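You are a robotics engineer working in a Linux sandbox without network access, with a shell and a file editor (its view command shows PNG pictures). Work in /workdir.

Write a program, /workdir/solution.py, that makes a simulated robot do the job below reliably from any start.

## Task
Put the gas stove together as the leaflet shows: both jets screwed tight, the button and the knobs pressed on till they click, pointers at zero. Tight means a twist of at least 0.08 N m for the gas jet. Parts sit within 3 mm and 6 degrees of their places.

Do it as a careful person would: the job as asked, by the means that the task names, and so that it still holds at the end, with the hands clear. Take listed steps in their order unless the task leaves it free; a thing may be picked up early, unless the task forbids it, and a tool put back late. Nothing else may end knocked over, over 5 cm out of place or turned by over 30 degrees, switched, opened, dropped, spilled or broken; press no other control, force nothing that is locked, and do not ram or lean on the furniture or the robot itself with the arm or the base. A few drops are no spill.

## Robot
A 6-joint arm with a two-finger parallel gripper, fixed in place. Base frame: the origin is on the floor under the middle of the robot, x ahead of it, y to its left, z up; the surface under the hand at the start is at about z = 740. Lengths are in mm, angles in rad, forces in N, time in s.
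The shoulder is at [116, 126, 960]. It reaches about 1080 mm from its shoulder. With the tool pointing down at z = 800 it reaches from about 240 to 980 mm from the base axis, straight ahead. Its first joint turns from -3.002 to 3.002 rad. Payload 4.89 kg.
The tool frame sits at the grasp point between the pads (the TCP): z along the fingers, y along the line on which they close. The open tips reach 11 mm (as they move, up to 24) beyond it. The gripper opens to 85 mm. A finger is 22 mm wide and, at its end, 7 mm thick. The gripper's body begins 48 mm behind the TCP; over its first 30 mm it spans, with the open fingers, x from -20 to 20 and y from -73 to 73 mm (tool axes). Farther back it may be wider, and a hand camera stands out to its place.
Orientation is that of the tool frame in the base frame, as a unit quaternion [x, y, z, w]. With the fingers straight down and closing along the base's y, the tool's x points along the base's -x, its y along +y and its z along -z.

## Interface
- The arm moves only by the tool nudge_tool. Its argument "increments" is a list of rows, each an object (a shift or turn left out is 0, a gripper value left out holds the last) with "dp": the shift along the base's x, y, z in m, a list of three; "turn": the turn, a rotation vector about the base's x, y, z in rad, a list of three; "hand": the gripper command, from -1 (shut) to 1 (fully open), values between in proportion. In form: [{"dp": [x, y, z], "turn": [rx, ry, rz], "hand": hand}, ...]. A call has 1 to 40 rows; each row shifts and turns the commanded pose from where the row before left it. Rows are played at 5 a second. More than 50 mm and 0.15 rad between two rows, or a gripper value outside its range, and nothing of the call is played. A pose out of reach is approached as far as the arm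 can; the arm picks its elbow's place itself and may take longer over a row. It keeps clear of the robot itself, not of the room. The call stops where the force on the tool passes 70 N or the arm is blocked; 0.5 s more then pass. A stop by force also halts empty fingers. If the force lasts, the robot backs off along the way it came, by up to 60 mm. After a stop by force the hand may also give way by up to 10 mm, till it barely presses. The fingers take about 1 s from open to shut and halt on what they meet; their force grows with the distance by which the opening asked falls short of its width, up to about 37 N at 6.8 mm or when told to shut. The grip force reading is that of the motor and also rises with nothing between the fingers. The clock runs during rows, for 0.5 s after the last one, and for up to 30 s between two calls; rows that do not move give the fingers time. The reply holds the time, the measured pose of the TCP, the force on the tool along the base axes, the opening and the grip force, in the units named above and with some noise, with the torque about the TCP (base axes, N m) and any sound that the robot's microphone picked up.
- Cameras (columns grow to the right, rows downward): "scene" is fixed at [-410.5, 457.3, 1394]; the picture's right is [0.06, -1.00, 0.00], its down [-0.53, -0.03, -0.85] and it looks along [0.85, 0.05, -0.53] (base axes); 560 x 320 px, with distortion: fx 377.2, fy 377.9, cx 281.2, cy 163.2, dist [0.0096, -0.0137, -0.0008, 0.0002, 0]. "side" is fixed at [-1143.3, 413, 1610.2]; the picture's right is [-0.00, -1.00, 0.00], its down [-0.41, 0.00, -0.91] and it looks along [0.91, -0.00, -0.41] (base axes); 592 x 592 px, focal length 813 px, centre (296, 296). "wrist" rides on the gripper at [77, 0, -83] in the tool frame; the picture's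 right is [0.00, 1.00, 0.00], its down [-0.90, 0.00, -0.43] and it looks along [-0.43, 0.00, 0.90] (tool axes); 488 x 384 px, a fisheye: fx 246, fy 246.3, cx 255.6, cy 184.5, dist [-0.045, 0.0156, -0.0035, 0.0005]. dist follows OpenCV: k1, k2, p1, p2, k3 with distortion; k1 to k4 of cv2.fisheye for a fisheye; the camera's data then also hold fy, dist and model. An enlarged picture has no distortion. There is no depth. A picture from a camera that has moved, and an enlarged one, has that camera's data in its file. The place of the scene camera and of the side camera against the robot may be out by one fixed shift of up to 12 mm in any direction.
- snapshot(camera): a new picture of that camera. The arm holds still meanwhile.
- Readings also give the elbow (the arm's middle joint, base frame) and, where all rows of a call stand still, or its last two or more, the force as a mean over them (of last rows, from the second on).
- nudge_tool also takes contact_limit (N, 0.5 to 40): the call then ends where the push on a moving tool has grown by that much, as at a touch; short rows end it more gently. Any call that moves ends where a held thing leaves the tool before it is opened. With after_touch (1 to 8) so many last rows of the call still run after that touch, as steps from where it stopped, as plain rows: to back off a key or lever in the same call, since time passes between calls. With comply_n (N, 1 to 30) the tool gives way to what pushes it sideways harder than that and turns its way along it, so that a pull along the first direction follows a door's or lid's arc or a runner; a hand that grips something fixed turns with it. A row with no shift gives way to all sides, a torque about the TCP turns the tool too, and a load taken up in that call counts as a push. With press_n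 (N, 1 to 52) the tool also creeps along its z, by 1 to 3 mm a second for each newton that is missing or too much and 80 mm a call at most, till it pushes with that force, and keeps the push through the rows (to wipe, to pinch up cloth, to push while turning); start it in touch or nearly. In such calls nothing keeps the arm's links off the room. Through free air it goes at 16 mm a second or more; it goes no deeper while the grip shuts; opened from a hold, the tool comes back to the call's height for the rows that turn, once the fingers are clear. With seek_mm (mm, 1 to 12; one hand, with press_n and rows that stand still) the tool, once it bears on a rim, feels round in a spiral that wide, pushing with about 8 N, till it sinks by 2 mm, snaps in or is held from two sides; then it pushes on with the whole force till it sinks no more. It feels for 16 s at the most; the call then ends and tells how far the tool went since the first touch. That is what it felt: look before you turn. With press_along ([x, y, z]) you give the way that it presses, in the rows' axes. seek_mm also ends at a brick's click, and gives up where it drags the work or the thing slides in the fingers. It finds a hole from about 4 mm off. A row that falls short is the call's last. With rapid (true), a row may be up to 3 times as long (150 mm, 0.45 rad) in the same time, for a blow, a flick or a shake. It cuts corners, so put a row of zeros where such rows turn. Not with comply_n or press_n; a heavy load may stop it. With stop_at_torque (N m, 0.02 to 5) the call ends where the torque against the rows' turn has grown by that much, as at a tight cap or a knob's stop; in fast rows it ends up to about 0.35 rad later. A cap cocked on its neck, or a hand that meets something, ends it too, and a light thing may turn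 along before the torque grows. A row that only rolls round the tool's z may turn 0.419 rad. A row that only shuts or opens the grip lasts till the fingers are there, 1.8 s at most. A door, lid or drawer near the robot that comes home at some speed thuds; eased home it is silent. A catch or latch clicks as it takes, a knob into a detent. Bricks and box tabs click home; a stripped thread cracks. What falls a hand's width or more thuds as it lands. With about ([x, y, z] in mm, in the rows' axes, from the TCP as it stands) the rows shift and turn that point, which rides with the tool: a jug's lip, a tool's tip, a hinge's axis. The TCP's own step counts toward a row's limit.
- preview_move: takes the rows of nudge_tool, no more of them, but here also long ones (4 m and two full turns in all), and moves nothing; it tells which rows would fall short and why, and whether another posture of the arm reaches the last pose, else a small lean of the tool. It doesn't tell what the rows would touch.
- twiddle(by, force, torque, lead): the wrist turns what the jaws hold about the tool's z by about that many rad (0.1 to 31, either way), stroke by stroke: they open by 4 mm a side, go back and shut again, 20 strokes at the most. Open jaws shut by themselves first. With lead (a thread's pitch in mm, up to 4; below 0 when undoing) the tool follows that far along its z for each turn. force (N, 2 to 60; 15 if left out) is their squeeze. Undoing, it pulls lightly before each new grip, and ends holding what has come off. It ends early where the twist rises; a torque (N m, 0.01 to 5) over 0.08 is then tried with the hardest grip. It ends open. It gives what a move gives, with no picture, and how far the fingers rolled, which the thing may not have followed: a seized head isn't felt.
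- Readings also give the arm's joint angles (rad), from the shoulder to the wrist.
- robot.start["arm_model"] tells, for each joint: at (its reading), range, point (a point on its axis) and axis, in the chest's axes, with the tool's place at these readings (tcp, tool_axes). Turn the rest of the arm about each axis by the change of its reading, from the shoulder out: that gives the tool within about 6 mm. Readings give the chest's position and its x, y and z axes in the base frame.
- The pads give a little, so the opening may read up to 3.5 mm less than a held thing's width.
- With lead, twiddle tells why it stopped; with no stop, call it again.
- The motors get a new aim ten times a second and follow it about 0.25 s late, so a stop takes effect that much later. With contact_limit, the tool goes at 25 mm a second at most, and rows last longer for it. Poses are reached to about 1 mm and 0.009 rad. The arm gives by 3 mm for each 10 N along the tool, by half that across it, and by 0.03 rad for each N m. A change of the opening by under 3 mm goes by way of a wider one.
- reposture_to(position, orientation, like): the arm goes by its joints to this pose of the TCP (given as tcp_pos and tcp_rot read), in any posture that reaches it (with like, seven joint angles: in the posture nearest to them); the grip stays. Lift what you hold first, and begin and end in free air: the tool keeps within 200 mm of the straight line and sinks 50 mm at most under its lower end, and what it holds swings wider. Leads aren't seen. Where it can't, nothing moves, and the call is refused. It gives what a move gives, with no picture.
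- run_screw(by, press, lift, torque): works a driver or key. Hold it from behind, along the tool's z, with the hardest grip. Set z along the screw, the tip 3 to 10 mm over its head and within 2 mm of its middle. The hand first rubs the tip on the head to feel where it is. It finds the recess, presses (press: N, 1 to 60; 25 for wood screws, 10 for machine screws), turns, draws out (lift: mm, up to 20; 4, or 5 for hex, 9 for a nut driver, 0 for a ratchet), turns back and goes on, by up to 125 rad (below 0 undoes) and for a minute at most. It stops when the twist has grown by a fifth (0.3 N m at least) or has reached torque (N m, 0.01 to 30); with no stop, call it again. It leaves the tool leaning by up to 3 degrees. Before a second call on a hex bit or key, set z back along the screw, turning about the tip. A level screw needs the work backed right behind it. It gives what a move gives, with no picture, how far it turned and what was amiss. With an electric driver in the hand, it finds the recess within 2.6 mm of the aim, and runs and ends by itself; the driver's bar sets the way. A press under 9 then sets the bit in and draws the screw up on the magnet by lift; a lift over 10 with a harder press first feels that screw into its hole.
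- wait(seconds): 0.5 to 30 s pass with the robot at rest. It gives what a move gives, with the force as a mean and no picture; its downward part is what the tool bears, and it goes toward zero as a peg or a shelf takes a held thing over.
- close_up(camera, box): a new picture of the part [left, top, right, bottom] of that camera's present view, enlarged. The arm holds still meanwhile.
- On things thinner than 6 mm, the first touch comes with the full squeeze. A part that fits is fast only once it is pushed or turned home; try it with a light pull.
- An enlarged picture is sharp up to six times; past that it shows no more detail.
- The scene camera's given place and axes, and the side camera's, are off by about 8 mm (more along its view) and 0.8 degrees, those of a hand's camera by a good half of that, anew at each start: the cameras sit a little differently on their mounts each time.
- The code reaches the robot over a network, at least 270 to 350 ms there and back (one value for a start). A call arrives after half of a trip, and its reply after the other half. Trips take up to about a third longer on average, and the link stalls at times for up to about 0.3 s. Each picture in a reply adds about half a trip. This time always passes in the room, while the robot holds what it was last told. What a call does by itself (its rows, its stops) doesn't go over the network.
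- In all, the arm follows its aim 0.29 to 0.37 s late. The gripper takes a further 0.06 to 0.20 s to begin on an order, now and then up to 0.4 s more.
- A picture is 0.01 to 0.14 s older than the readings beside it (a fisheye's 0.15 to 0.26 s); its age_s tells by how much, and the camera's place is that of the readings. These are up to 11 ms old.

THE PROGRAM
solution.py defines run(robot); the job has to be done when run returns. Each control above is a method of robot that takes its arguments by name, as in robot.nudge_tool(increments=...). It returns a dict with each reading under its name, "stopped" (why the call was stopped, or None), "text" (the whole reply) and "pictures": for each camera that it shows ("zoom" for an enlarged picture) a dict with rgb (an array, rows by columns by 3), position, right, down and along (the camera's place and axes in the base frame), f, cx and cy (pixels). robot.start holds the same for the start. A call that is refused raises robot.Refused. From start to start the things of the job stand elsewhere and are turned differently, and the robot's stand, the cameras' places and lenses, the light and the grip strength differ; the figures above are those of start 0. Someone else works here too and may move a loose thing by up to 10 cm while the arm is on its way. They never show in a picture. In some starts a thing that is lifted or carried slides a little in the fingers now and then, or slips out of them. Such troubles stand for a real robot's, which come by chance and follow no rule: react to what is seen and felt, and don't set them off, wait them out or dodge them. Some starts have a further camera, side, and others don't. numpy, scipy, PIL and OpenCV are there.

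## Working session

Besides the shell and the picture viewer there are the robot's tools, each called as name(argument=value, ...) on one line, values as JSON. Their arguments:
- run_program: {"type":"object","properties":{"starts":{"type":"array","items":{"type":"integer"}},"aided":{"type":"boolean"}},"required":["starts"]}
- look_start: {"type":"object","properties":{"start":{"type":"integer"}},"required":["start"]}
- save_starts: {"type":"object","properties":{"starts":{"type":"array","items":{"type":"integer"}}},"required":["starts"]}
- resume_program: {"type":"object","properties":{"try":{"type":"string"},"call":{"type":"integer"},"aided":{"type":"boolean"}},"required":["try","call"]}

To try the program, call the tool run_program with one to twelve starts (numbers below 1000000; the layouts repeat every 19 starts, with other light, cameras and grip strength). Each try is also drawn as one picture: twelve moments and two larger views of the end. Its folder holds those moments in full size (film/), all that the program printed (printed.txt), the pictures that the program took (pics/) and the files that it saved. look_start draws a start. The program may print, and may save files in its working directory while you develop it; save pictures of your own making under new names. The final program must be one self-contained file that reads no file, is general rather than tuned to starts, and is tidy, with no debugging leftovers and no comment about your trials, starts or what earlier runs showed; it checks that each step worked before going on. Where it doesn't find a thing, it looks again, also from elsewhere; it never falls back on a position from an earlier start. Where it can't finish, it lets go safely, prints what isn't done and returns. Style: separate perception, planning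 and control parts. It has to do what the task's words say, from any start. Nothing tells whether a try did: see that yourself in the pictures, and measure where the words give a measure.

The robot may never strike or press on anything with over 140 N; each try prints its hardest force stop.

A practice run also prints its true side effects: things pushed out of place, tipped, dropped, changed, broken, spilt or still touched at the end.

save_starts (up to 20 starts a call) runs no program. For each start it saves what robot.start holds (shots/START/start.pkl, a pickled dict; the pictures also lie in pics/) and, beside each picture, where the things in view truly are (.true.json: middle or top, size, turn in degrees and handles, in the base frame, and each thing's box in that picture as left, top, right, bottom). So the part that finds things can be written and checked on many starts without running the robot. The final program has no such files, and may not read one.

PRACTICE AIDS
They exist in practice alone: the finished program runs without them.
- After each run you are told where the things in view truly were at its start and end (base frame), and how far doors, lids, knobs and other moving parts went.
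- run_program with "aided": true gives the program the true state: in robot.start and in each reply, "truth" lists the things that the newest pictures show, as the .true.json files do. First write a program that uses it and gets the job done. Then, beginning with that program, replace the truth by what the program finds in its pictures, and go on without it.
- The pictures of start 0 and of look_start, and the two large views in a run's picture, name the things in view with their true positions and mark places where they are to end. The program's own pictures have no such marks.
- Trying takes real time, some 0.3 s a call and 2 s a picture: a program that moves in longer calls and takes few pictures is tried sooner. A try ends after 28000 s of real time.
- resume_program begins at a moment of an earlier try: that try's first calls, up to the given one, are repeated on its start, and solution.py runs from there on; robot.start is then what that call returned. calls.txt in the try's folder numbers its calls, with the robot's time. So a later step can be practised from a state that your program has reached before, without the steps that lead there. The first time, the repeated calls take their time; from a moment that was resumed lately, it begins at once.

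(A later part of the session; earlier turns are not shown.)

```bash
cd /workdir; cut -c1-210 runs/013_start0/out.txt
```

```text
[1 4s] == overview 
[43 96s]   study_stove  -> None (536.8 485.2 785.7 y-46.8 t0.0) err (-0.9 4.3 5.3 y-0.1 t0.3)
[43 96s]   fit_standing lower pan bar [] (289.3 796.7 745.7 y51.1 t0.0) 12 -> [(286.1 798.9 745.7 y50.2 t0.0) 0.82] 
[43 96s]   notch_on_top [] (286.1 798.9 745.7 y50.2 t0.0) -> 0.51 
[43 96s]   fit_standing lower pan bar [] (834.2 278.2 745.7 y42.1 t0.0) 12 -> [(836.5 277.8 745.7 y42.0 t0.0) 0.84] 
[43 96s]   notch_on_top [] (836.5 277.8 745.7 y42.0 t0.0) -> 0.30 
[43 96s]   fit_standing lower pan bar [] (864.6 249.0 745.7 y42.1 t0.0) 12 -> [(863.5 248.3 745.7 y42.0 t0.0) 0.80] 
[43 96s]   notch_on_top [] (863.5 248.3 745.7 y42.0 t0.0) -> -1.13 
[43 96s]   fit_standing lower pan bar [] (258.7 821.6 745.7 y51.1 t0.0) 12 -> [(255.4 824.6 745.7 y50.0 t0.0) 0.61] 
[43 96s]   notch_on_top [] (255.4 824.6 745.7 y50.0 t0.0) -> -1.60 
[43 96s]   take_stock  -> None [lower pan bar@(836.5 277.8 745.7 y42.0 t0.0) lower pan bar@(286.1 798.9 745.7 y50.2 t0.0) upper pan bar@(863.5 248.3 745.7 y42.0 t0.0) upper pan bar@(255.4 824.6 745.7 y50.0 t0.0
[43 96s] == mount drip dish (-90.0 0.0 0.0 y0.0 t0.0)
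[45 122s]   fit_standing drip dish [] (388.8 707.7 739.7 y0.0 t0.0) 10 -> [(388.9 708.9 739.7 y0.0 t0.0) 0.91] 
[49 134s]   take  -> None w 6.6 tool (388.5 760.6 807.0 y0.1 t0.1)
[52 140s]   follow_stove (536.8 485.2 785.7 y-46.8 t0.0) -> (536.8 485.2 785.7 y-46.8 t0.0) 
[53 140s]   fit_held drip dish (436.7 587.3 868.6 y43.3 t0.1) (-0.2 -52.7 36.7 y0.1 t0.1) -> [(0.1 -47.4 48.0 y0.1 t12.7) 0.70] 
[55 149s]       nudge_tool {'contact_limit': 3} z 822.6 F [0.0, 0.5, 0.2] w 6.6 | stopped in row 16: the force on the tool changed by as much as was ask | 
[55 149s]   insert  -> None over 0.4
[60 157s]   fit_seated drip dish (475.2 550.8 785.7 y-46.8 t0.0) -> [-0.20 0.92] 
[60 157s] == mount drip dish (90.0 0.0 0.0 y0.0 t0.0)
[63 165s]   fit_standing drip dish [] (788.0 373.0 739.7 y0.0 t0.0) 10 -> [(788.5 373.3 739.7 y0.0 t0.0) 0.91] 
[67 178s]   take  -> None w 6.4 tool (774.9 424.4 805.9 y14.9 t0.3)
[70 183s]   follow_stove (536.8 485.2 785.7 y-46.8 t0.0) -> (536.8 485.2 785.7 y-46.8 t0.0) 
[71 183s]   fit_held drip dish (574.8 466.4 870.7 y28.2 t0.1) (0.3 -52.7 36.5 y14.9 t0.2) -> [(-0.6 -46.9 48.7 y14.9 t13.7) 0.70] 
[74 193s]       nudge_tool {'contact_limit': 3} z 822.3 F [0.6, -0.5, 0.6] w 6.4 | stopped in row 16: the force on the tool changed by as much as was ask | 
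[74 193s]   insert  -> None over 0.6
[78 200s]   fit_seated drip dish (598.4 419.6 785.7 y-46.8 t0.0) -> [0.10 0.90] 
[78 200s] == mount gas jet (-90.0 0.0 0.0 y0.0 t0.0)
[80 205s]   fit_standing gas jet [] (288.8 453.7 739.7 y0.0 t0.0) 10 -> [(288.7 454.6 739.7 y43.1 t0.0) 0.88] 
[80 205s]   fit_standing button [] (288.8 453.7 739.7 y0.0 t0.0) 10 -> [(289.3 454.3 739.7 y0.0 t0.0) 0.44] 
[85 217s] the fingers did not shut on the gas jet
[86 218s] == mount gas jet (-90.0 0.0 0.0 y0.0 t0.0)
[89 223s]   fit_standing gas jet [] (288.7 454.6 739.7 y43.1 t0.0) 10 -> [(279.7 464.6 739.7 y88.5 t0.0) 0.01] 
[89 223s]   fit_standing button [] (288.7 454.6 739.7 y43.1 t0.0) 10 -> [(295.8 462.1 739.7 y43.1 t0.0) 0.01] 
[89 223s] the gas jet is not where it was seen
[89 223s] == overview 
[108 255s]   fit_standing lower pan bar [] (289.3 796.7 745.7 y51.1 t0.0) 12 -> [(286.1 798.8 745.7 y50.2 t0.0) 0.83] 
[108 255s]   notch_on_top [] (286.1 798.8 745.7 y50.2 t0.0) -> 0.45 
[108 255s]   fit_standing lower pan bar [] (834.2 278.2 745.7 y42.1 t0.0) 12 -> [(836.9 277.8 745.7 y42.0 t0.0) 0.84] 
[108 255s]   notch_on_top [] (836.9 277.8 745.7 y42.0 t0.0) -> 0.29 
[108 255s]   fit_standing lower pan bar [] (864.6 249.0 745.7 y42.1 t0.0) 12 -> [(863.9 248.2 745.7 y42.0 t0.0) 0.79] 
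[108 255s]   notch_on_top [] (863.9 248.2 745.7 y42.0 t0.0) -> -1.26 
[108 255s]   fit_standing lower pan bar [] (258.7 821.6 745.7 y51.1 t0.0) 12 -> [(255.4 824.5 745.7 y50.0 t0.0) 0.60] 
[108 255s]   notch_on_top [] (255.4 824.5 745.7 y50.0 t0.0) -> -1.65 
[108 255s]   take_stock  -> None [lower pan bar@(836.9 277.8 745.7 y42.0 t0.0) lower pan bar@(286.1 798.8 745.7 y50.2 t0.0) upper pan bar@(863.9 248.2 745.7 y42.0 t0.0) upper pan bar@(255.4 824.5 745.7 y50.0 t0
[110 271s]   fit_standing gas jet [] (278.3 353.3 739.7 y0.0 t0.0) 10 -> [(277.4 355.4 739.7 y41.9 t0.0) 0.89] 
[110 271s]   fit_standing button [] (278.3 353.3 739.7 y0.0 t0.0) 10 -> [(276.4 351.4 739.7 y0.0 t0.0) 0.41] 
[114 282s]   take  -> None w 18.1 tool (276.9 355.4 796.0 y41.9 t0.1)
[116 289s]   follow_stove (536.8 485.2 785.7 y-46.8 t0.0) -> (536.8 485.2 785.7 y-46.8 t0.0) 
[117 289s]   fit_held gas jet (475.6 551.5 866.5 y-166.8 t0.2) (0.2 -0.0 26.6 y0.0 t0.1) -> [(-0.3 0.3 26.6 y0.0 t0.1) 0.78] 
[120 296s]       nudge_tool {'contact_limit': 3} z 836.3 F [0.1, 0.4, 0.6] w 18.1 | stopped in row 5: the force on the tool changed by as much as was aske | 
[121 298s]       nudge_tool {'press_n': 5} z 836.2 F [-1.1, -0.5, 5.1] w 18.1 |  | 
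[122 306s]       nudge_tool {'press_n': 6, 'seek_mm': 2} z 832.6 F [0.5, 0.4, -0.5] w 18.1 | stopped in row 3: it sank and bears again, or is held from two sides;  | 
[122 306s]   insert  -> None over 3.3
[123 315s]       nudge_tool {'press_n': 4} z 831.4 F [1.0, -2.9, 4.5] w 18.1 |  | 
[127 386s]       twiddle {'by': 31, 'force': 20, 'torque': 0.14, 'lead': 1.0} z 828.1 F [0.1, -0.2, -0.3] w 26.8 | the twist at the wrist rose to the torque asked for | 
[131 393s]   fit_seated gas jet (475.2 550.8 802.7 y-46.8 t0.0) -> [-0.20 0.83] 
[131 393s] == mount gas jet (90.0 0.0 0.0 y0.0 t0.0)
[133 398s]   fit_standing gas jet [] (378.3 251.6 739.7 y0.0 t0.0) 10 -> [(378.1 251.9 739.7 y50.2 t0.0) 0.86] 
[133 398s]   fit_standing button [] (378.3 251.6 739.7 y0.0 t0.0) 10 -> [(373.8 252.1 739.7 y0.0 t0.0) 0.42] 
[137 410s]   take  -> None w 18.0 tool (378.8 250.7 797.2 y-9.8 t0.0)
[139 418s]   follow_stove (536.8 485.2 785.7 y-46.8 t0.0) -> (536.4 485.2 785.7 y-46.7 t0.0) 
[140 418s]   fit_held gas jet (598.9 419.0 867.0 y178.4 t0.3) (0.5 0.0 27.1 y-59.9 t0.1) -> [(0.6 0.2 27.1 y-59.9 t0.1) 0.82] 
[142 425s]       nudge_tool {'contact_limit': 3} z 833.1 F [-0.5, 0.3, 0.4] w 18.0 | stopped in row 7: the force on the tool changed by as much as was aske | 
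[143 427s]       nudge_tool {'press_n': 5} z 833.0 F [-4.5, -1.6, 4.9] w 18.0 |  | 
[143 427s]   insert  -> None over 3.2
[144 436s]       nudge_tool {'press_n': 4} z 831.8 F [-4.5, 0.2, 2.3] w 18.0 |  | 
[147 514s]       twiddle {'by': 31, 'force': 20, 'torque': 0.14, 'lead': 1.0} z 828.8 F [0.3, -0.9, 0.8] w 26.5 | the twist at the wrist rose to the torque asked for | 
[151 521s]   fit_seated gas jet (598.0 419.6 802.7 y-46.7 t0.0) -> [1.90 0.81] 
[151 521s] == mount mixer tube (-90.0 0.0 0.0 y0.0 t0.0)
[153 527s]   fit_standing mixer tube [] (285.5 555.8 739.7 y0.0 t0.0) 10 -> [(286.6 556.1 739.7 y0.0 t0.0) 0.68] 
[157 539s]   take  -> None w 28.7 tool (286.6 555.5 813.3 y15.1 t0.3)
[160 544s]   follow_stove (536.4 485.2 785.7 y-46.7 t0.0) -> (536.4 485.2 785.7 y-46.7 t0.0) 
[161 544s]   fit_held mixer tube (475.6 552.3 892.1 y43.4 t0.5) (0.1 0.0 44.3 y15.1 t0.3) -> [(0.3 -0.1 44.3 y15.1 t0.3) 0.58] 
[163 554s]       nudge_tool {'contact_limit': 3} z 835.2 F [-0.1, 0.8, 0.4] w 28.7 | stopped in row 23: the force on the tool changed by as much as was ask | 
[163 554s]   insert  -> None over 0.2
[167 561s]   fit_seated mixer tube (474.7 550.7 790.7 y-46.7 t0.0) -> [-0.20 0.66] 
[167 561s] == mount mixer tube (90.0 0.0 0.0 y0.0 t0.0)
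[170 568s]   fit_standing mixer tube [] (458.9 229.4 739.7 y0.0 t0.0) 10 -> [(459.4 230.1 739.7 y0.0 t0.0) 0.74] 
[174 580s]   take  -> None w 28.6 tool (459.2 230.0 813.4 y15.1 t0.0)
[177 586s]   follow_stove (536.4 485.2 785.7 y-46.7 t0.0) -> (536.4 485.2 785.7 y-46.7 t0.0) 
[178 586s]   fit_held mixer tube (597.1 420.1 890.8 y28.1 t0.2) (-0.5 -0.0 43.5 y15.1 t0.0) -> [(-0.4 -0.1 43.5 y15.1 t0.0) 0.53] 
[180 596s]       nudge_tool {'contact_limit': 3} z 834.6 F [0.0, 0.4, 0.6] w 28.6 | stopped in row 23: the force on the tool changed by as much as was ask | 
[180 596s]   insert  -> None over 0.4
[184 602s]   fit_seated mixer tube (598.0 419.6 790.7 y-46.7 t0.0) -> [0.70 0.68] 
[184 602s] == mount large flame crown (-90.0 0.0 0.0 y0.0 t0.0)
[186 609s]   fit_standing large flame crown [] (146.3 638.3 739.7 y0.0 t0.0) 10 -> [(146.4 642.3 739.7 y0.0 t0.0) 0.88] 
[190 621s]   take  -> None w 57.3 tool (146.1 642.1 802.5 y75.0 t0.2)
[192 626s]   follow_stove (536.4 485.2 785.7 y-46.7 t0.0) -> (536.4 485.2 785.7 y-46.7 t0.0) 
[193 626s]   fit_held large flame crown (474.3 551.0 893.3 y43.4 t0.5) (0.2 -0.0 32.2 y75.0 t0.2) -> [(0.2 -0.2 32.2 y75.0 t0.2) 0.81] 
[195 633s]       nudge_tool {'contact_limit': 3} z 855.0 F [0.4, -0.2, -2.9] w 57.3 | stopped in row 10: the force on the tool changed by as much as was ask | 
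[195 633s]   insert  -> None over 0.1
[199 639s]   fit_seated large flame crown (474.7 550.7 822.7 y-46.7 t0.0) -> [-0.80 0.84] 
[199 639s] == mount small flame crown (90.0 0.0 0.0 y0.0 t0.0)
[201 646s]   fit_standing small flame crown [] (843.9 114.2 739.7 y0.0 t0.0) 10 -> [(844.4 114.7 739.7 y0.0 t0.0) 0.84] 
[205 658s]   take  -> None w 43.9 tool (844.9 114.9 804.5 y-0.2 t0.2)
[207 663s]   follow_stove (536.4 485.2 785.7 y-46.7 t0.0) -> (536.4 485.2 785.7 y-46.7 t0.0) 
[208 663s]   fit_held small flame crown (598.7 419.2 894.2 y28.1 t0.5) (0.6 0.0 34.0 y-0.2 t0.2) -> [(0.5 -0.2 34.0 y-0.2 t0.2) 0.78] 
[210 670s]       nudge_tool {'contact_limit': 3} z 856.8 F [0.6, 0.4, 0.7] w 43.9 | stopped in row 10: the force on the tool changed by as much as was ask | 
[210 670s]   insert  -> None over 0.1
[214 676s]   fit_seated small flame crown (598.0 419.6 822.7 y-46.7 t0.0) -> [1.00 0.86] 
[214 676s] == mount large burner cap (-90.0 0.0 0.0 y0.0 t0.0)
[217 684s]   fit_standing large burner cap [] (360.2 354.5 739.7 y0.0 t0.0) 10 -> [(361.9 356.1 739.7 y0.0 t0.0) 0.91] 
[221 695s]   take  -> None w 57.9 tool (361.5 356.1 796.0 y30.1 t0.3)
[223 700s]   follow_stove (536.4 485.2 785.7 y-46.7 t0.0) -> (536.4 485.2 785.7 y-46.7 t0.0) 
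[224 700s]   fit_held large burner cap (475.2 550.8 904.1 y43.2 t0.3) (0.2 -0.0 27.3 y30.1 t0.3) -> [(0.0 -0.2 27.3 y30.1 t0.3) 0.78] 
[226 706s]       nudge_tool {'contact_limit': 3} z 867.9 F [-1.1, -0.4, -2.1] w 57.9 | stopped in row 9: the force on the tool changed by as much as was aske | 
[226 706s]   insert  -> None over -0.1
[230 713s]   fit_seated large burner cap (474.7 550.7 840.7 y-46.7 t0.0) -> [0.10 0.89] 
[230 713s] == mount small burner cap (90.0 0.0 0.0 y0.0 t0.0)
[233 721s]   fit_standing small burner cap [] (632.4 133.5 739.7 y0.0 t0.0) 10 -> [(632.7 133.9 739.7 y0.0 t0.0) 0.90] 
[237 733s]   take  -> None w 43.9 tool (633.5 134.7 799.5 y-15.1 t0.3)
[239 738s]   follow_stove (536.4 485.2 785.7 y-46.7 t0.0) -> (536.4 485.2 785.7 y-46.7 t0.0) 
[240 738s]   fit_held small burner cap (599.9 420.8 905.7 y28.2 t0.3) (0.7 0.0 29.3 y-15.1 t0.3) -> [(0.7 -0.4 29.3 y-15.1 t0.3) 0.81] 
[242 744s]       nudge_tool {'contact_limit': 3} z 869.8 F [0.9, -0.3, -0.1] w 43.9 | stopped in row 9: the force on the tool changed by as much as was aske | 
[242 744s]   insert  -> None over -0.2
[246 751s]   fit_seated small burner cap (598.0 419.6 840.7 y-46.7 t0.0) -> [2.20 0.75] 
[246 751s] == mount lower pan bar (-90.0 0.0 0.0 y45.0 t0.0)
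[248 757s]   fit_standing lower pan bar [] (286.1 798.8 745.7 y50.2 t0.0) 10 -> [(285.7 799.3 745.7 y50.0 t0.0) 0.90] 
[248 757s]   notch_on_top [] (285.7 799.3 745.7 y50.0 t0.0) -> 2.03 
[252 769s]   take  -> None w 6.3 tool (285.8 799.0 881.2 y50.2 t0.3)
[255 775s]   follow_stove (536.4 485.2 785.7 y-46.7 t0.0) -> (536.4 485.2 785.7 y-46.7 t0.0) 
[256 775s]   fit_held lower pan bar (474.5 549.7 936.1 y-1.7 t0.5) (-0.6 0.0 105.0 y0.1 t0.3) -> [(0.4 -0.1 105.0 y0.1 t0.3) 0.64] 
[258 784s]       nudge_tool {'contact_limit': 3} z 891.1 F [0.2, -0.1, -2.6] w 6.3 | stopped in row 16: the force on the tool changed by as much as was ask | 
[258 784s]   insert  -> None over 0.4
[262 790s]   fit_seated lower pan bar (474.7 550.7 785.7 y-1.7 t0.0) -> [1.30 0.79] 
[262 790s] == mount lower pan bar (90.0 0.0 0.0 y45.0 t0.0)
[265 797s]   fit_standing lower pan bar [] (836.9 277.8 745.7 y42.0 t0.0) 10 -> [(837.1 278.7 745.7 y42.2 t0.0) 0.88] 
[265 797s]   notch_on_top [] (837.1 278.7 745.7 y42.2 t0.0) -> 3.49 
[269 809s]   take  -> None w 6.3 tool (837.6 278.0 880.6 y42.2 t0.0)
[271 814s]   follow_stove (536.4 485.2 785.7 y-46.7 t0.0) -> (536.4 485.2 785.7 y-46.7 t0.0) 
[272 814s]   fit_held lower pan bar (598.3 420.1 939.2 y-1.6 t0.3) (-0.6 0.0 106.4 y0.0 t0.0) -> [(0.1 -0.1 106.4 y0.0 t0.0) 0.62] 
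[274 822s]       nudge_tool {'contact_limit': 3} z 892.1 F [-0.2, -0.1, -2.6] w 6.3 | stopped in row 16: the force on the tool changed by as much as was ask | 
[274 822s]   insert  -> None over 0.0
[278 829s]   fit_seated lower pan bar (598.0 419.6 785.7 y-1.7 t0.0) -> [12.40 -0.02] 
[278 829s] == mount upper pan bar (-90.0 0.0 0.0 y-45.0 t0.0)
[280 836s]   fit_standing upper pan bar [] (255.4 824.5 745.7 y50.0 t0.0) 10 -> [(255.3 825.0 745.7 y49.9 t0.0) 0.79] 
[280 836s]   notch_on_top [] (255.3 825.0 745.7 y49.9 t0.0) -> -4.24 
[284 849s]   take  -> None w 6.1 tool (222.6 785.1 877.1 y50.0 t27.2)
[286 855s]   follow_stove (536.4 485.2 785.7 y-46.7 t0.0) -> (536.4 485.2 785.7 y-46.7 t0.0) 
[287 855s]   fit_held upper pan bar (473.1 499.7 935.9 y88.2 t27.2) (1.8 0.0 113.8 y-0.0 t27.4) -> [(1.2 -0.2 113.8 y-0.0 t27.4) 0.58] 
[289 862s]       nudge_tool {'contact_limit': 3} z 897.7 F [0.4, 1.6, -3.3] w 6.1 | stopped in row 10: the force on the tool changed by as much as was ask | 
[290 864s]       nudge_tool {'press_n': 6} z 887.5 F [0.0, 0.2, 0.0] w 6.1 |  | 
[290 864s]   insert  -> None over -0.1
[295 872s]   fit_seated upper pan bar (474.7 550.7 785.7 y-91.7 t0.0) -> [2.80 0.88] 
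[295 872s] == mount upper pan bar (90.0 0.0 0.0 y-45.0 t0.0)
[297 880s]   fit_standing upper pan bar [] (863.9 248.2 745.7 y42.0 t0.0) 10 -> [(863.9 249.3 745.7 y42.1 t0.0) 0.89] 
[297 880s]   notch_on_top [] (863.9 249.3 745.7 y42.1 t0.0) -> -3.95 
[301 892s]   take  -> None w 6.0 tool (879.9 263.1 880.5 y42.2 t0.1)
[304 898s]   follow_stove (536.4 485.2 785.7 y-46.7 t0.0) -> (536.4 485.2 785.7 y-46.7 t0.0) 
[305 898s]   fit_held upper pan bar (599.5 438.9 936.0 y88.1 t0.2) (19.6 0.0 105.0 y0.1 t0.1) -> [(17.0 -0.4 105.0 y0.1 t0.1) 0.48] 
[308 907s]       nudge_tool {'contact_limit': 3} z 902.0 F [-0.4, -0.2, -2.1] w 6.0 | stopped in row 10: the force on the tool changed by as much as was ask | 
[309 909s]       nudge_tool {'press_n': 6} z 899.5 F [0.1, -0.9, 6.3] w 6.0 |  | 
[310 925s]       nudge_tool {'press_n': 8, 'seek_mm': 3} z 897.1 F [6.7, -4.0, 5.6] w 6.0 |  | 
[310 925s] the upper pan bar does not go home
[314 932s] == mount button (0.0 -95.0 0.0 y0.0 t0.0)
[317 939s]   fit_standing gas jet [] (719.1 124.8 739.7 y0.0 t0.0) 10 -> [(721.0 124.2 739.7 y10.4 t0.0) 0.32] 
[317 939s]   fit_standing button [] (719.1 124.8 739.7 y0.0 t0.0) 10 -> [(721.5 125.2 739.7 y0.0 t0.0) 0.93] 
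[321 951s]   take  -> None w 18.5 tool (720.3 125.0 797.1 y44.6 t0.6)
[324 957s]   follow_stove (536.4 485.2 785.7 y-46.7 t0.0) -> (536.4 485.2 785.7 y-46.7 t0.0) 
[325 957s]   fit_held button (467.0 419.5 857.4 y42.7 t1.5) (0.0 0.0 27.8 y44.6 t0.6) -> [(0.1 -0.3 27.8 y44.6 t0.6) 0.79] 
[327 964s]       nudge_tool {'contact_limit': 3} z 827.2 F [1.5, -0.1, 0.6] w 18.5 | stopped in row 7: the force on the tool changed by as much as was aske | 
[328 966s]       nudge_tool {'press_n': 12} z 817.4 F [3.0, -1.1, 8.9] w 18.5 |  | snap
[328 966s]   insert  -> None over -0.1
[334 976s]   fit_seated button (467.2 420.1 789.7 y-46.7 t0.0) -> [0.70 0.96] 
[334 976s] == mount knob (-90.0 -95.0 0.0 y0.0 t0.0)
[337 983s]   fit_standing knob [] (306.4 633.3 739.7 y0.0 t0.0) 10 -> [(306.7 634.2 739.7 y-54.3 t0.0) 0.80] 
[341 996s]   take  -> None w 7.9 tool (306.0 634.1 809.0 y35.9 t0.0)
[343 1001s]   follow_stove (536.4 485.2 785.7 y-46.7 t0.0) -> (536.4 485.2 785.7 y-46.7 t0.0) 
[344 1001s]   fit_held knob (404.8 485.5 870.3 y43.2 t0.1) (-0.2 0.0 39.4 y90.2 t0.0) -> [(-0.0 -0.0 39.4 y90.2 t0.0) 0.61] 
[346 1008s]       nudge_tool {'contact_limit': 3} z 829.3 F [2.1, -1.1, -1.3] w 7.9 | stopped in row 13: the force on the tool changed by as much as was ask | snap
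[346 1008s]   insert  -> None over 0.2
[351 1016s]   fit_seated knob (405.5 485.6 789.7 y-46.7 t0.0) -> [-0.50 0.82] 
[351 1016s] == mount knob (90.0 -95.0 0.0 y0.0 t0.0)
[354 1023s]   fit_standing knob [] (601.2 188.1 739.7 y0.0 t0.0) 10 -> [(601.7 189.0 739.7 y-45.8 t0.0) 0.80] 
[358 1034s]   take  -> None w 8.2 tool (602.2 188.5 808.7 y44.2 t0.1)
[361 1040s]   follow_stove (536.4 485.2 785.7 y-46.7 t0.0) -> (536.4 485.2 785.7 y-46.7 t0.0) 
[362 1040s]   fit_held knob (529.7 351.8 870.6 y43.1 t0.2) (0.4 -0.0 39.7 y90.0 t0.2) -> [(0.1 -0.3 39.7 y90.0 t0.2) 0.63] 
[364 1047s]       nudge_tool {'contact_limit': 3} z 830.5 F [-0.2, -0.9, 1.1] w 8.2 | stopped in row 13: the force on the tool changed by as much as was ask | 
[364 1047s]   insert  -> None over 1.1
[369 1055s]   fit_seated knob (528.9 354.5 789.7 y-46.7 t0.0) -> [1.90 0.86] 
```

View /workdir/runs/013_start0/film.png

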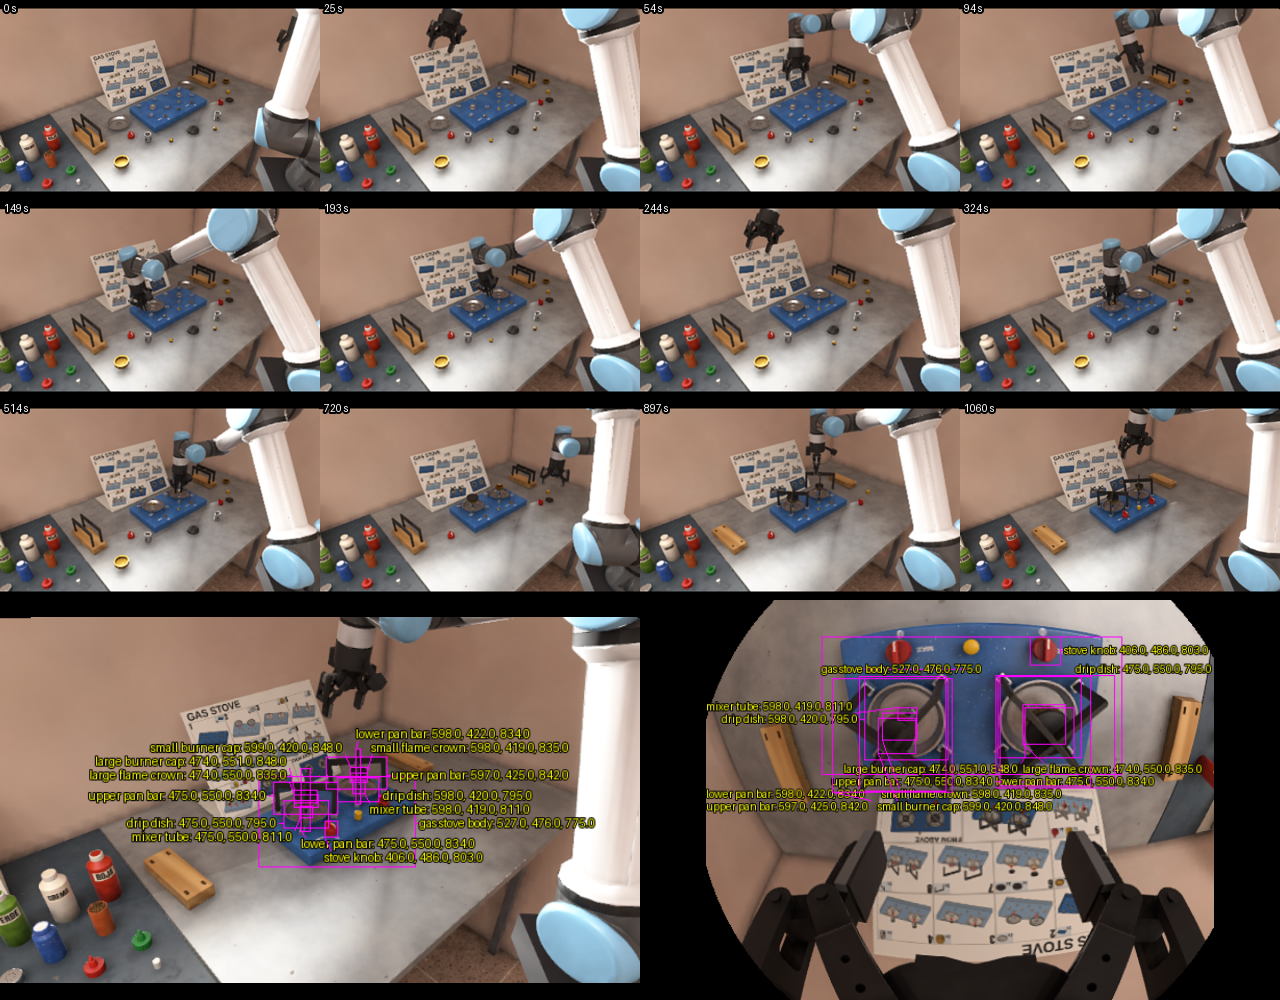

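```bash
cd /workdir && for s in 1 16 17; do echo "#### $s"; grep -v -e "follow_stove" -e "\[\] (.*) 12 ->" -e take_stock -e notch_on runs/013_start$s/out.txt | sed -e 's/stopped in row \([0-9]*\): the force on the tool.* |/T\1/' -e 's/nudge_tool//' -e 's/  */ /g' | awk '/== mount small burner cap/{p=1} p' | cut -c1-150 | awk '/== mount button/{q=1} !q || /snap|insert|not|seated/'; done
```

```text
#### 1
[238 694s] == mount small burner cap (90.0 0.0 0.0 y0.0 t0.0)
[241 701s] fit_standing small burner cap [] (345.9 -287.0 739.9 y0.0 t0.0) 10 -> [(345.8 -286.1 739.9 y0.0 t0.0) 0.88] 
[245 712s] take -> None w 44.1 tool (346.3 -285.9 799.3 y-60.2 t0.2)
[246 715s] {} z 905.2 F [0.3, 0.7, -0.3] w 0.0 | stopped in row 8: the held thing left the tool; the commanded pose is | 
[246 715s] the move ended early: stopped in row 8: the held thing left the tool; the commanded pose is now the measured one
[249 720s] == mount lower pan bar (-90.0 0.0 0.0 y45.0 t0.0)
[252 728s] fit_standing lower pan bar [] (753.7 293.5 745.9 y13.2 t0.0) 10 -> [(754.2 294.2 745.9 y13.1 t0.0) 0.89] 
[256 739s] take -> None w 6.0 tool (754.1 293.5 881.0 y13.3 t0.1)
[260 745s] fit_held lower pan bar (595.5 6.9 938.7 y-43.4 t0.4) (-1.7 0.0 105.2 y0.1 t0.3) -> [(-0.3 -0.2 105.2 y0.1 t0.3) 0.55] 
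[262 752s] {'contact_limit': 3} z 898.2 F [-0.7, 0.6, -0.9] w 6.0 | T11 
[263 754s] {'press_n': 6} z 897.4 F [-0.8, 0.1, 2.4] w 6.0 | | 
[264 771s] {'press_n': 8, 'seek_mm': 3} z 896.7 F [-5.0, 5.6, 5.5] w 6.0 | | 
[264 771s] the lower pan bar does not go home
[268 778s] == mount lower pan bar (90.0 0.0 0.0 y45.0 t0.0)
[271 784s] fit_standing lower pan bar [] (679.3 -452.2 745.9 y1.9 t0.0) 10 -> [(679.9 -451.9 745.9 y2.1 t0.0) 0.89] 
[275 796s] take -> None w 6.1 tool (680.1 -452.8 880.5 y2.2 t0.5)
[278 800s] fit_held lower pan bar (602.7 -173.4 937.5 y-43.4 t0.9) (0.6 0.0 105.0 y0.1 t0.5) -> [(1.6 -0.3 105.0 y0.1 t0.5) 0.58] 
[280 808s] {'contact_limit': 3} z 891.1 F [0.0, -0.2, -2.5] w 6.1 | T16 
[280 808s] insert -> None over 0.2
[285 815s] fit_seated lower pan bar (602.8 -172.7 785.9 y-43.5 t0.0) -> [15.10 0.75] 
[285 815s] == mount upper pan bar (-90.0 0.0 0.0 y-45.0 t0.0)
[288 823s] fit_standing upper pan bar [] (744.7 332.4 745.9 y13.2 t0.0) 10 -> [(745.3 332.5 745.9 y13.3 t0.0) 0.76] 
[292 835s] take -> None w 6.1 tool (705.9 323.3 881.1 y13.4 t0.3)
[296 842s] fit_held upper pan bar (572.2 -21.8 939.1 y46.3 t0.2) (-40.6 0.0 105.3 y0.1 t0.3) -> [(-41.8 -0.4 105.3 y0.1 t0.3) 0.59] 
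[298 850s] {'contact_limit': 3} z 891.5 F [0.4, 1.1, -2.5] w 6.1 | T16 
[298 850s] insert -> None over 0.2
[302 857s] fit_seated upper pan bar (598.2 7.3 785.9 y-133.5 t0.0) -> [7.30 0.89] 
[302 857s] == mount upper pan bar (90.0 0.0 0.0 y-45.0 t0.0)
[304 863s] fit_standing upper pan bar [] (681.0 -492.2 745.9 y2.0 t0.0) 10 -> [(681.5 -491.7 745.9 y2.1 t0.0) 0.89] 
[308 875s] take -> None w 6.1 tool (700.7 -491.5 881.0 y2.1 t0.3)
[311 881s] fit_held upper pan bar (615.6 -159.4 936.9 y46.3 t0.3) (19.5 0.0 104.8 y-0.0 t0.3) -> [(13.4 -0.3 109.5 y-0.0 t2.8) 0.59] 
[313 887s] {'contact_limit': 3} z 901.6 F [0.3, -0.1, -1.5] w 6.1 | T10 
[314 889s] {'press_n': 6} z 890.7 F [-0.2, 0.2, -1.5] w 6.1 | | 
[314 889s] insert -> None over -0.1
[318 895s] fit_seated upper pan bar (602.8 -172.7 785.9 y-133.5 t0.0) -> [4.90 0.64] 
[330 925s] {'contact_limit': 3} z 819.3 F [0.6, -0.9, -0.8] w 18.7 | T13 snap
[330 925s] insert -> None over 0.1
[335 932s] fit_seated button (505.6 -85.1 789.9 y-88.5 t0.0) -> [0.10 0.95] 
[348 964s] {'press_n': 12} z 830.7 F [-5.0, 3.4, 14.6] w 8.2 | | snap
[348 964s] insert -> None over -0.1
[354 973s] fit_seated knob (503.2 4.8 789.9 y-88.5 t0.0) -> [-0.20 0.85] 
[371 1016s] insert -> None over 1.5
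[377 1025s] fit_seated knob (507.9 -175.1 789.9 y-88.5 t0.0) -> [0.10 0.80] 
#### 16
[189 612s] == mount small burner cap (90.0 0.0 0.0 y0.0 t0.0)
[191 618s] fit_standing small burner cap [] (550.4 19.6 739.7 y0.0 t0.0) 10 -> [(550.6 18.6 739.7 y0.0 t0.0) 0.81] 
[195 631s] take -> None w 43.7 tool (549.6 18.6 798.2 y-15.2 t0.3)
[198 635s] fit_held small burner cap (360.4 273.1 905.2 y30.3 t0.3) (-0.8 -0.0 28.4 y-15.2 t0.3) -> [(-0.5 -0.2 28.4 y-15.2 t0.3) 0.69] 
[200 642s] {'contact_limit': 3} z 869.1 F [0.0, -0.5, -0.8] w 43.7 | T9 
[200 642s] insert -> None over 0.0
[204 648s] fit_seated small burner cap (362.2 273.1 840.7 y-134.8 t0.0) -> [0.40 0.80] 
[204 648s] == mount lower pan bar (-90.0 0.0 0.0 y45.0 t0.0)
[206 654s] fit_standing upper pan bar [] (195.9 780.4 745.7 y-143.1 t0.0) 10 -> [(196.2 781.1 745.7 y-142.5 t0.0) 0.88] 
[210 667s] take -> None w 6.4 tool (196.2 780.6 880.7 y37.4 t0.2)
[213 673s] fit_held lower pan bar (488.9 400.3 937.7 y90.0 t0.4) (-0.1 0.0 105.3 y180.0 t0.2) -> [(-0.9 -0.2 105.3 y180.0 t0.2) 0.61] 
[215 680s] {'contact_limit': 3} z 902.3 F [0.3, 0.8, -1.5] w 6.4 | T10 
[216 682s] {'press_n': 6} z 891.2 F [0.2, -0.1, -0.6] w 6.4 | | 
[216 682s] insert -> None over 0.2
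[220 688s] fit_seated lower pan bar (489.1 400.7 785.7 y-89.8 t0.0) -> [11.50 0.26] 
[220 688s] == mount lower pan bar (90.0 0.0 0.0 y45.0 t0.0)
[222 694s] fit_standing upper pan bar [] (173.3 808.8 745.7 y-138.9 t0.0) 10 -> [(172.0 812.8 745.7 y-142.6 t0.0) 0.75] 
[222 694s] == overview 
[243 738s] fit_standing lower pan bar [] (816.4 310.6 745.7 y55.9 t0.0) 10 -> [(818.1 316.4 745.7 y61.6 t0.0) 0.87] 
[247 750s] take -> None w 5.9 tool (818.0 316.6 880.7 y61.5 t0.3)
[250 757s] fit_held lower pan bar (362.4 274.2 937.3 y89.9 t0.1) (0.5 0.0 104.8 y-0.1 t0.3) -> [(0.7 -0.6 104.8 y-0.1 t0.3) 0.58] 
[252 765s] {'contact_limit': 3} z 890.9 F [0.9, 0.1, -1.7] w 5.9 | T16 
[252 765s] insert -> None over 0.4
[256 772s] fit_seated lower pan bar (362.2 273.1 785.7 y-89.8 t0.0) -> [9.70 0.43] 
[256 772s] == mount upper pan bar (-90.0 0.0 0.0 y-45.0 t0.0)
[258 777s] fit_standing upper pan bar [] (171.8 812.7 745.7 y-142.8 t0.0) 10 -> [(172.1 812.9 745.7 y-142.6 t0.0) 0.74] 
[262 790s] take -> None w 5.9 tool (205.4 838.8 880.3 y37.7 t4.6)
[265 796s] fit_held upper pan bar (532.0 401.2 938.1 y0.5 t4.4) (33.7 0.0 108.6 y-179.8 t4.6) -> [(33.3 -0.7 108.6 y-179.8 t4.6) 0.63] 
[267 803s] {'contact_limit': 3} z 902.6 F [-0.1, -0.1, -2.2] w 5.9 | T10 
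[268 805s] {'press_n': 6} z 902.4 F [-2.0, -0.9, 4.2] w 5.9 | | 
[269 814s] {'press_n': 8, 'seek_mm': 3} z 898.5 F [0.3, 0.8, -1.6] w 5.9 | stopped in row 3: it sank and bears again, or is held from two sides; | 
[269 814s] the upper pan bar does not go home
[272 820s] == mount upper pan bar (90.0 0.0 0.0 y-45.0 t0.0)
[272 820s] == overview 
[293 862s] fit_standing upper pan bar [] (845.5 282.5 745.7 y60.4 t0.0) 10 -> [(846.5 284.8 745.7 y61.6 t0.0) 0.61] 
[293 862s] == overview 
[313 907s] fit_standing upper pan bar [] (188.8 862.8 745.7 y100.8 t0.0) 10 -> [(182.6 870.8 745.7 y96.3 t0.0) 0.21] 
[313 907s] the upper pan bar is not where it was seen
[313 907s] == overview 
[332 942s] no upper pan bar stands on the table
[333 949s] == mount upper pan bar (90.0 0.0 0.0 y-45.0 t0.0)
[335 954s] fit_standing upper pan bar [] (845.2 282.5 745.7 y60.4 t0.0) 10 -> [(846.4 285.0 745.7 y61.6 t0.0) 0.61] 
[335 954s] == overview 
[356 1000s] fit_standing upper pan bar [] (188.9 860.5 745.7 y100.7 t0.0) 10 -> [(183.5 870.8 745.7 y96.6 t0.0) 0.20] 
[356 1000s] the upper pan bar is not where it was seen
[356 1000s] == overview 
[376 1045s] fit_standing upper pan bar [] (189.2 860.5 745.7 y100.8 t0.0) 10 -> [(183.5 870.4 745.7 y96.5 t0.0) 0.21] 
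[376 1045s] the upper pan bar is not where it was seen
[376 1045s] == overview 
[395 1080s] no upper pan bar stands on the table
[396 1087s] == mount upper pan bar (90.0 0.0 0.0 y-45.0 t0.0)
[398 1092s] fit_standing upper pan bar [] (845.3 282.1 745.7 y60.3 t0.0) 10 -> [(846.4 284.8 745.7 y61.6 t0.0) 0.61] 
[398 1092s] == overview 
[421 1138s] fit_standing lower pan bar [] (845.4 282.5 745.7 y60.3 t0.0) 10 -> [(846.4 284.6 745.7 y61.6 t0.0) 0.61] 
[421 1138s] == overview 
[445 1185s] fit_standing lower pan bar [] (845.0 282.5 745.7 y60.4 t0.0) 10 -> [(846.5 284.9 745.7 y61.6 t0.0) 0.61] 
[445 1185s] == overview 
[467 1222s] no upper pan bar stands on the table
[482 1262s] {'press_n': 12} z 820.6 F [-1.2, -4.8, 3.4] w 18.4 | | snap
[482 1262s] insert -> None over 0.3
[488 1272s] fit_seated button (358.2 403.9 789.7 y-134.8 t0.0) -> [-0.20 0.96] 
[501 1304s] {'press_n': 12} z 829.7 F [-2.2, -5.7, 14.9] w 8.0 | | snap
[501 1304s] insert -> None over -0.2
[507 1314s] fit_seated knob (421.7 467.7 789.7 y-134.8 t0.0) -> [0.10 0.83] 
[521 1352s] {'press_n': 12} z 829.3 F [-5.5, -5.8, 3.2] w 8.2 | | snap
[521 1352s] insert -> None over -0.1
[526 1360s] fit_seated knob (294.8 340.0 789.7 y-134.8 t0.0) -> [-0.20 0.79] 
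#### 17
[270 762s] == mount small burner cap (90.0 0.0 0.0 y0.0 t0.0)
[273 770s] fit_standing small burner cap [] (998.8 79.9 740.2 y0.0 t0.0) 10 -> [(1002.2 78.9 740.2 y0.0 t0.0) 0.80] 
[277 780s] take -> None w 43.9 tool (998.0 77.6 798.4 y0.1 t9.2)
[281 787s] fit_held small burner cap (625.9 327.4 904.1 y17.5 t9.1) (-0.7 0.0 29.5 y0.1 t9.2) -> [(-0.8 0.2 29.5 y0.1 t9.2) 0.66] 
[283 793s] {'contact_limit': 3} z 870.1 F [-0.4, 0.2, 0.2] w 43.9 | T9 
[283 793s] insert -> None over -0.1
[287 799s] fit_seated small burner cap (632.8 328.0 841.2 y-42.5 t0.0) -> [-0.80 0.80] 
[287 799s] == mount lower pan bar (-90.0 0.0 0.0 y45.0 t0.0)
[290 806s] fit_standing lower pan bar [] (328.0 674.8 746.2 y44.8 t0.0) 10 -> [(328.3 675.2 746.2 y44.7 t0.0) 0.88] 
[294 818s] take -> None w 6.0 tool (328.5 674.2 879.8 y44.8 t0.2)
[298 824s] fit_held lower pan bar (497.6 449.6 936.5 y2.5 t0.2) (-0.4 0.0 104.5 y0.1 t0.2) -> [(-0.5 -0.5 104.5 y0.1 t0.2) 0.74] 
[300 830s] {'contact_limit': 3} z 901.8 F [1.6, -0.2, -1.1] w 6.0 | T9 
[301 832s] {'press_n': 6} z 901.5 F [-4.0, -0.4, 3.8] w 6.0 | | 
[302 835s] {'press_n': 8, 'seek_mm': 3} z 890.6 F [-0.2, 0.6, 0.4] w 6.0 | stopped in row 3: it sank and bears again, or is held from two sides; | 
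[302 835s] insert -> None over -0.1
[307 842s] fit_seated lower pan bar (500.2 449.7 786.2 y2.5 t0.0) -> [1.30 0.37] 
[307 842s] == mount lower pan bar (90.0 0.0 0.0 y45.0 t0.0)
[310 848s] fit_standing lower pan bar [] (869.9 165.6 746.2 y44.6 t0.0) 10 -> [(870.4 166.0 746.2 y44.8 t0.0) 0.89] 
[314 860s] take -> None w 5.7 tool (869.8 165.3 881.4 y44.7 t0.1)
[318 866s] fit_held lower pan bar (632.9 330.6 937.9 y2.4 t0.3) (0.3 0.0 105.9 y-0.1 t0.1) -> [(1.2 0.2 105.9 y-0.1 t0.1) 0.77] 
[320 872s] {'contact_limit': 3} z 903.2 F [0.5, -0.3, -1.5] w 5.7 | T10 
[321 874s] {'press_n': 6} z 894.7 F [-2.5, -1.0, -2.2] w 5.7 | | 
[322 892s] {'press_n': 8, 'seek_mm': 3} z 891.5 F [1.3, 0.3, 5.5] w 6.4 | | 
[322 892s] insert -> None over -0.6
[328 901s] fit_seated lower pan bar (632.8 328.0 786.2 y2.5 t0.0) -> [-1.70 0.55] 
[328 901s] == mount upper pan bar (-90.0 0.0 0.0 y-45.0 t0.0)
[330 907s] fit_standing upper pan bar [] (299.9 703.4 746.2 y44.9 t0.0) 10 -> [(300.5 703.4 746.2 y44.7 t0.0) 0.83] 
[334 919s] take -> None w 6.2 tool (287.1 688.3 878.7 y44.5 t0.1)
[338 927s] fit_held upper pan bar (501.2 428.6 934.6 y91.9 t0.4) (-20.3 0.0 103.4 y-0.2 t0.1) -> [(-21.1 0.1 103.4 y-0.2 t0.1) 0.64] 
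[340 933s] {'contact_limit': 3} z 898.9 F [0.2, -0.2, -2.0] w 6.2 | T9 
[341 935s] {'press_n': 6} z 898.7 F [-0.9, -1.2, 3.8] w 6.2 | | 
[342 952s] {'press_n': 8, 'seek_mm': 3} z 896.7 F [2.0, 0.5, 4.8] w 6.2 | | 
[342 952s] the upper pan bar does not go home
[346 959s] == mount upper pan bar (90.0 0.0 0.0 y-45.0 t0.0)
[349 966s] fit_standing upper pan bar [] (898.3 137.3 746.2 y44.7 t0.0) 10 -> [(898.2 137.9 746.2 y44.8 t0.0) 0.89] 
[353 978s] take -> None w 6.0 tool (912.3 150.7 880.0 y44.5 t0.2)
[357 985s] fit_held upper pan bar (631.4 347.5 934.6 y91.8 t0.7) (18.9 -0.0 103.5 y-0.3 t0.3) -> [(16.0 0.3 103.5 y-0.3 t0.3) 0.43] 
[359 991s] {'contact_limit': 3} z 901.9 F [-0.5, 0.2, -2.7] w 6.0 | T8 
[360 993s] {'press_n': 6} z 901.4 F [-2.2, -1.6, 3.5] w 6.0 | | 
[361 996s] {'press_n': 8, 'seek_mm': 3} z 889.6 F [0.2, -0.1, -0.4] w 6.0 | stopped in row 3: it sank and bears again, or is held from two sides; | 
[361 996s] insert -> None over 0.2
[367 1005s] fit_seated upper pan bar (632.8 328.0 786.2 y-87.5 t0.0) -> [1.30 0.48] 
[381 1040s] {'contact_limit': 3} z 819.0 F [1.5, -1.8, -2.2] w 19.0 | T13 snap
[381 1040s] insert -> None over -0.0
[385 1046s] fit_seated button (502.2 318.8 790.2 y-42.5 t0.0) -> [-0.80 0.95] 
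[399 1075s] {'press_n': 12} z 831.7 F [-4.7, -1.4, 12.3] w 7.9 | | snap
[399 1075s] insert -> None over 0.2
[405 1084s] fit_seated knob (435.9 379.7 790.2 y-42.5 t0.0) -> [-1.40 0.82] 
[417 1112s] insert -> None over 1.0
[421 1118s] fit_seated knob (568.6 258.0 790.2 y-42.5 t0.0) -> [0.70 0.84] 
```

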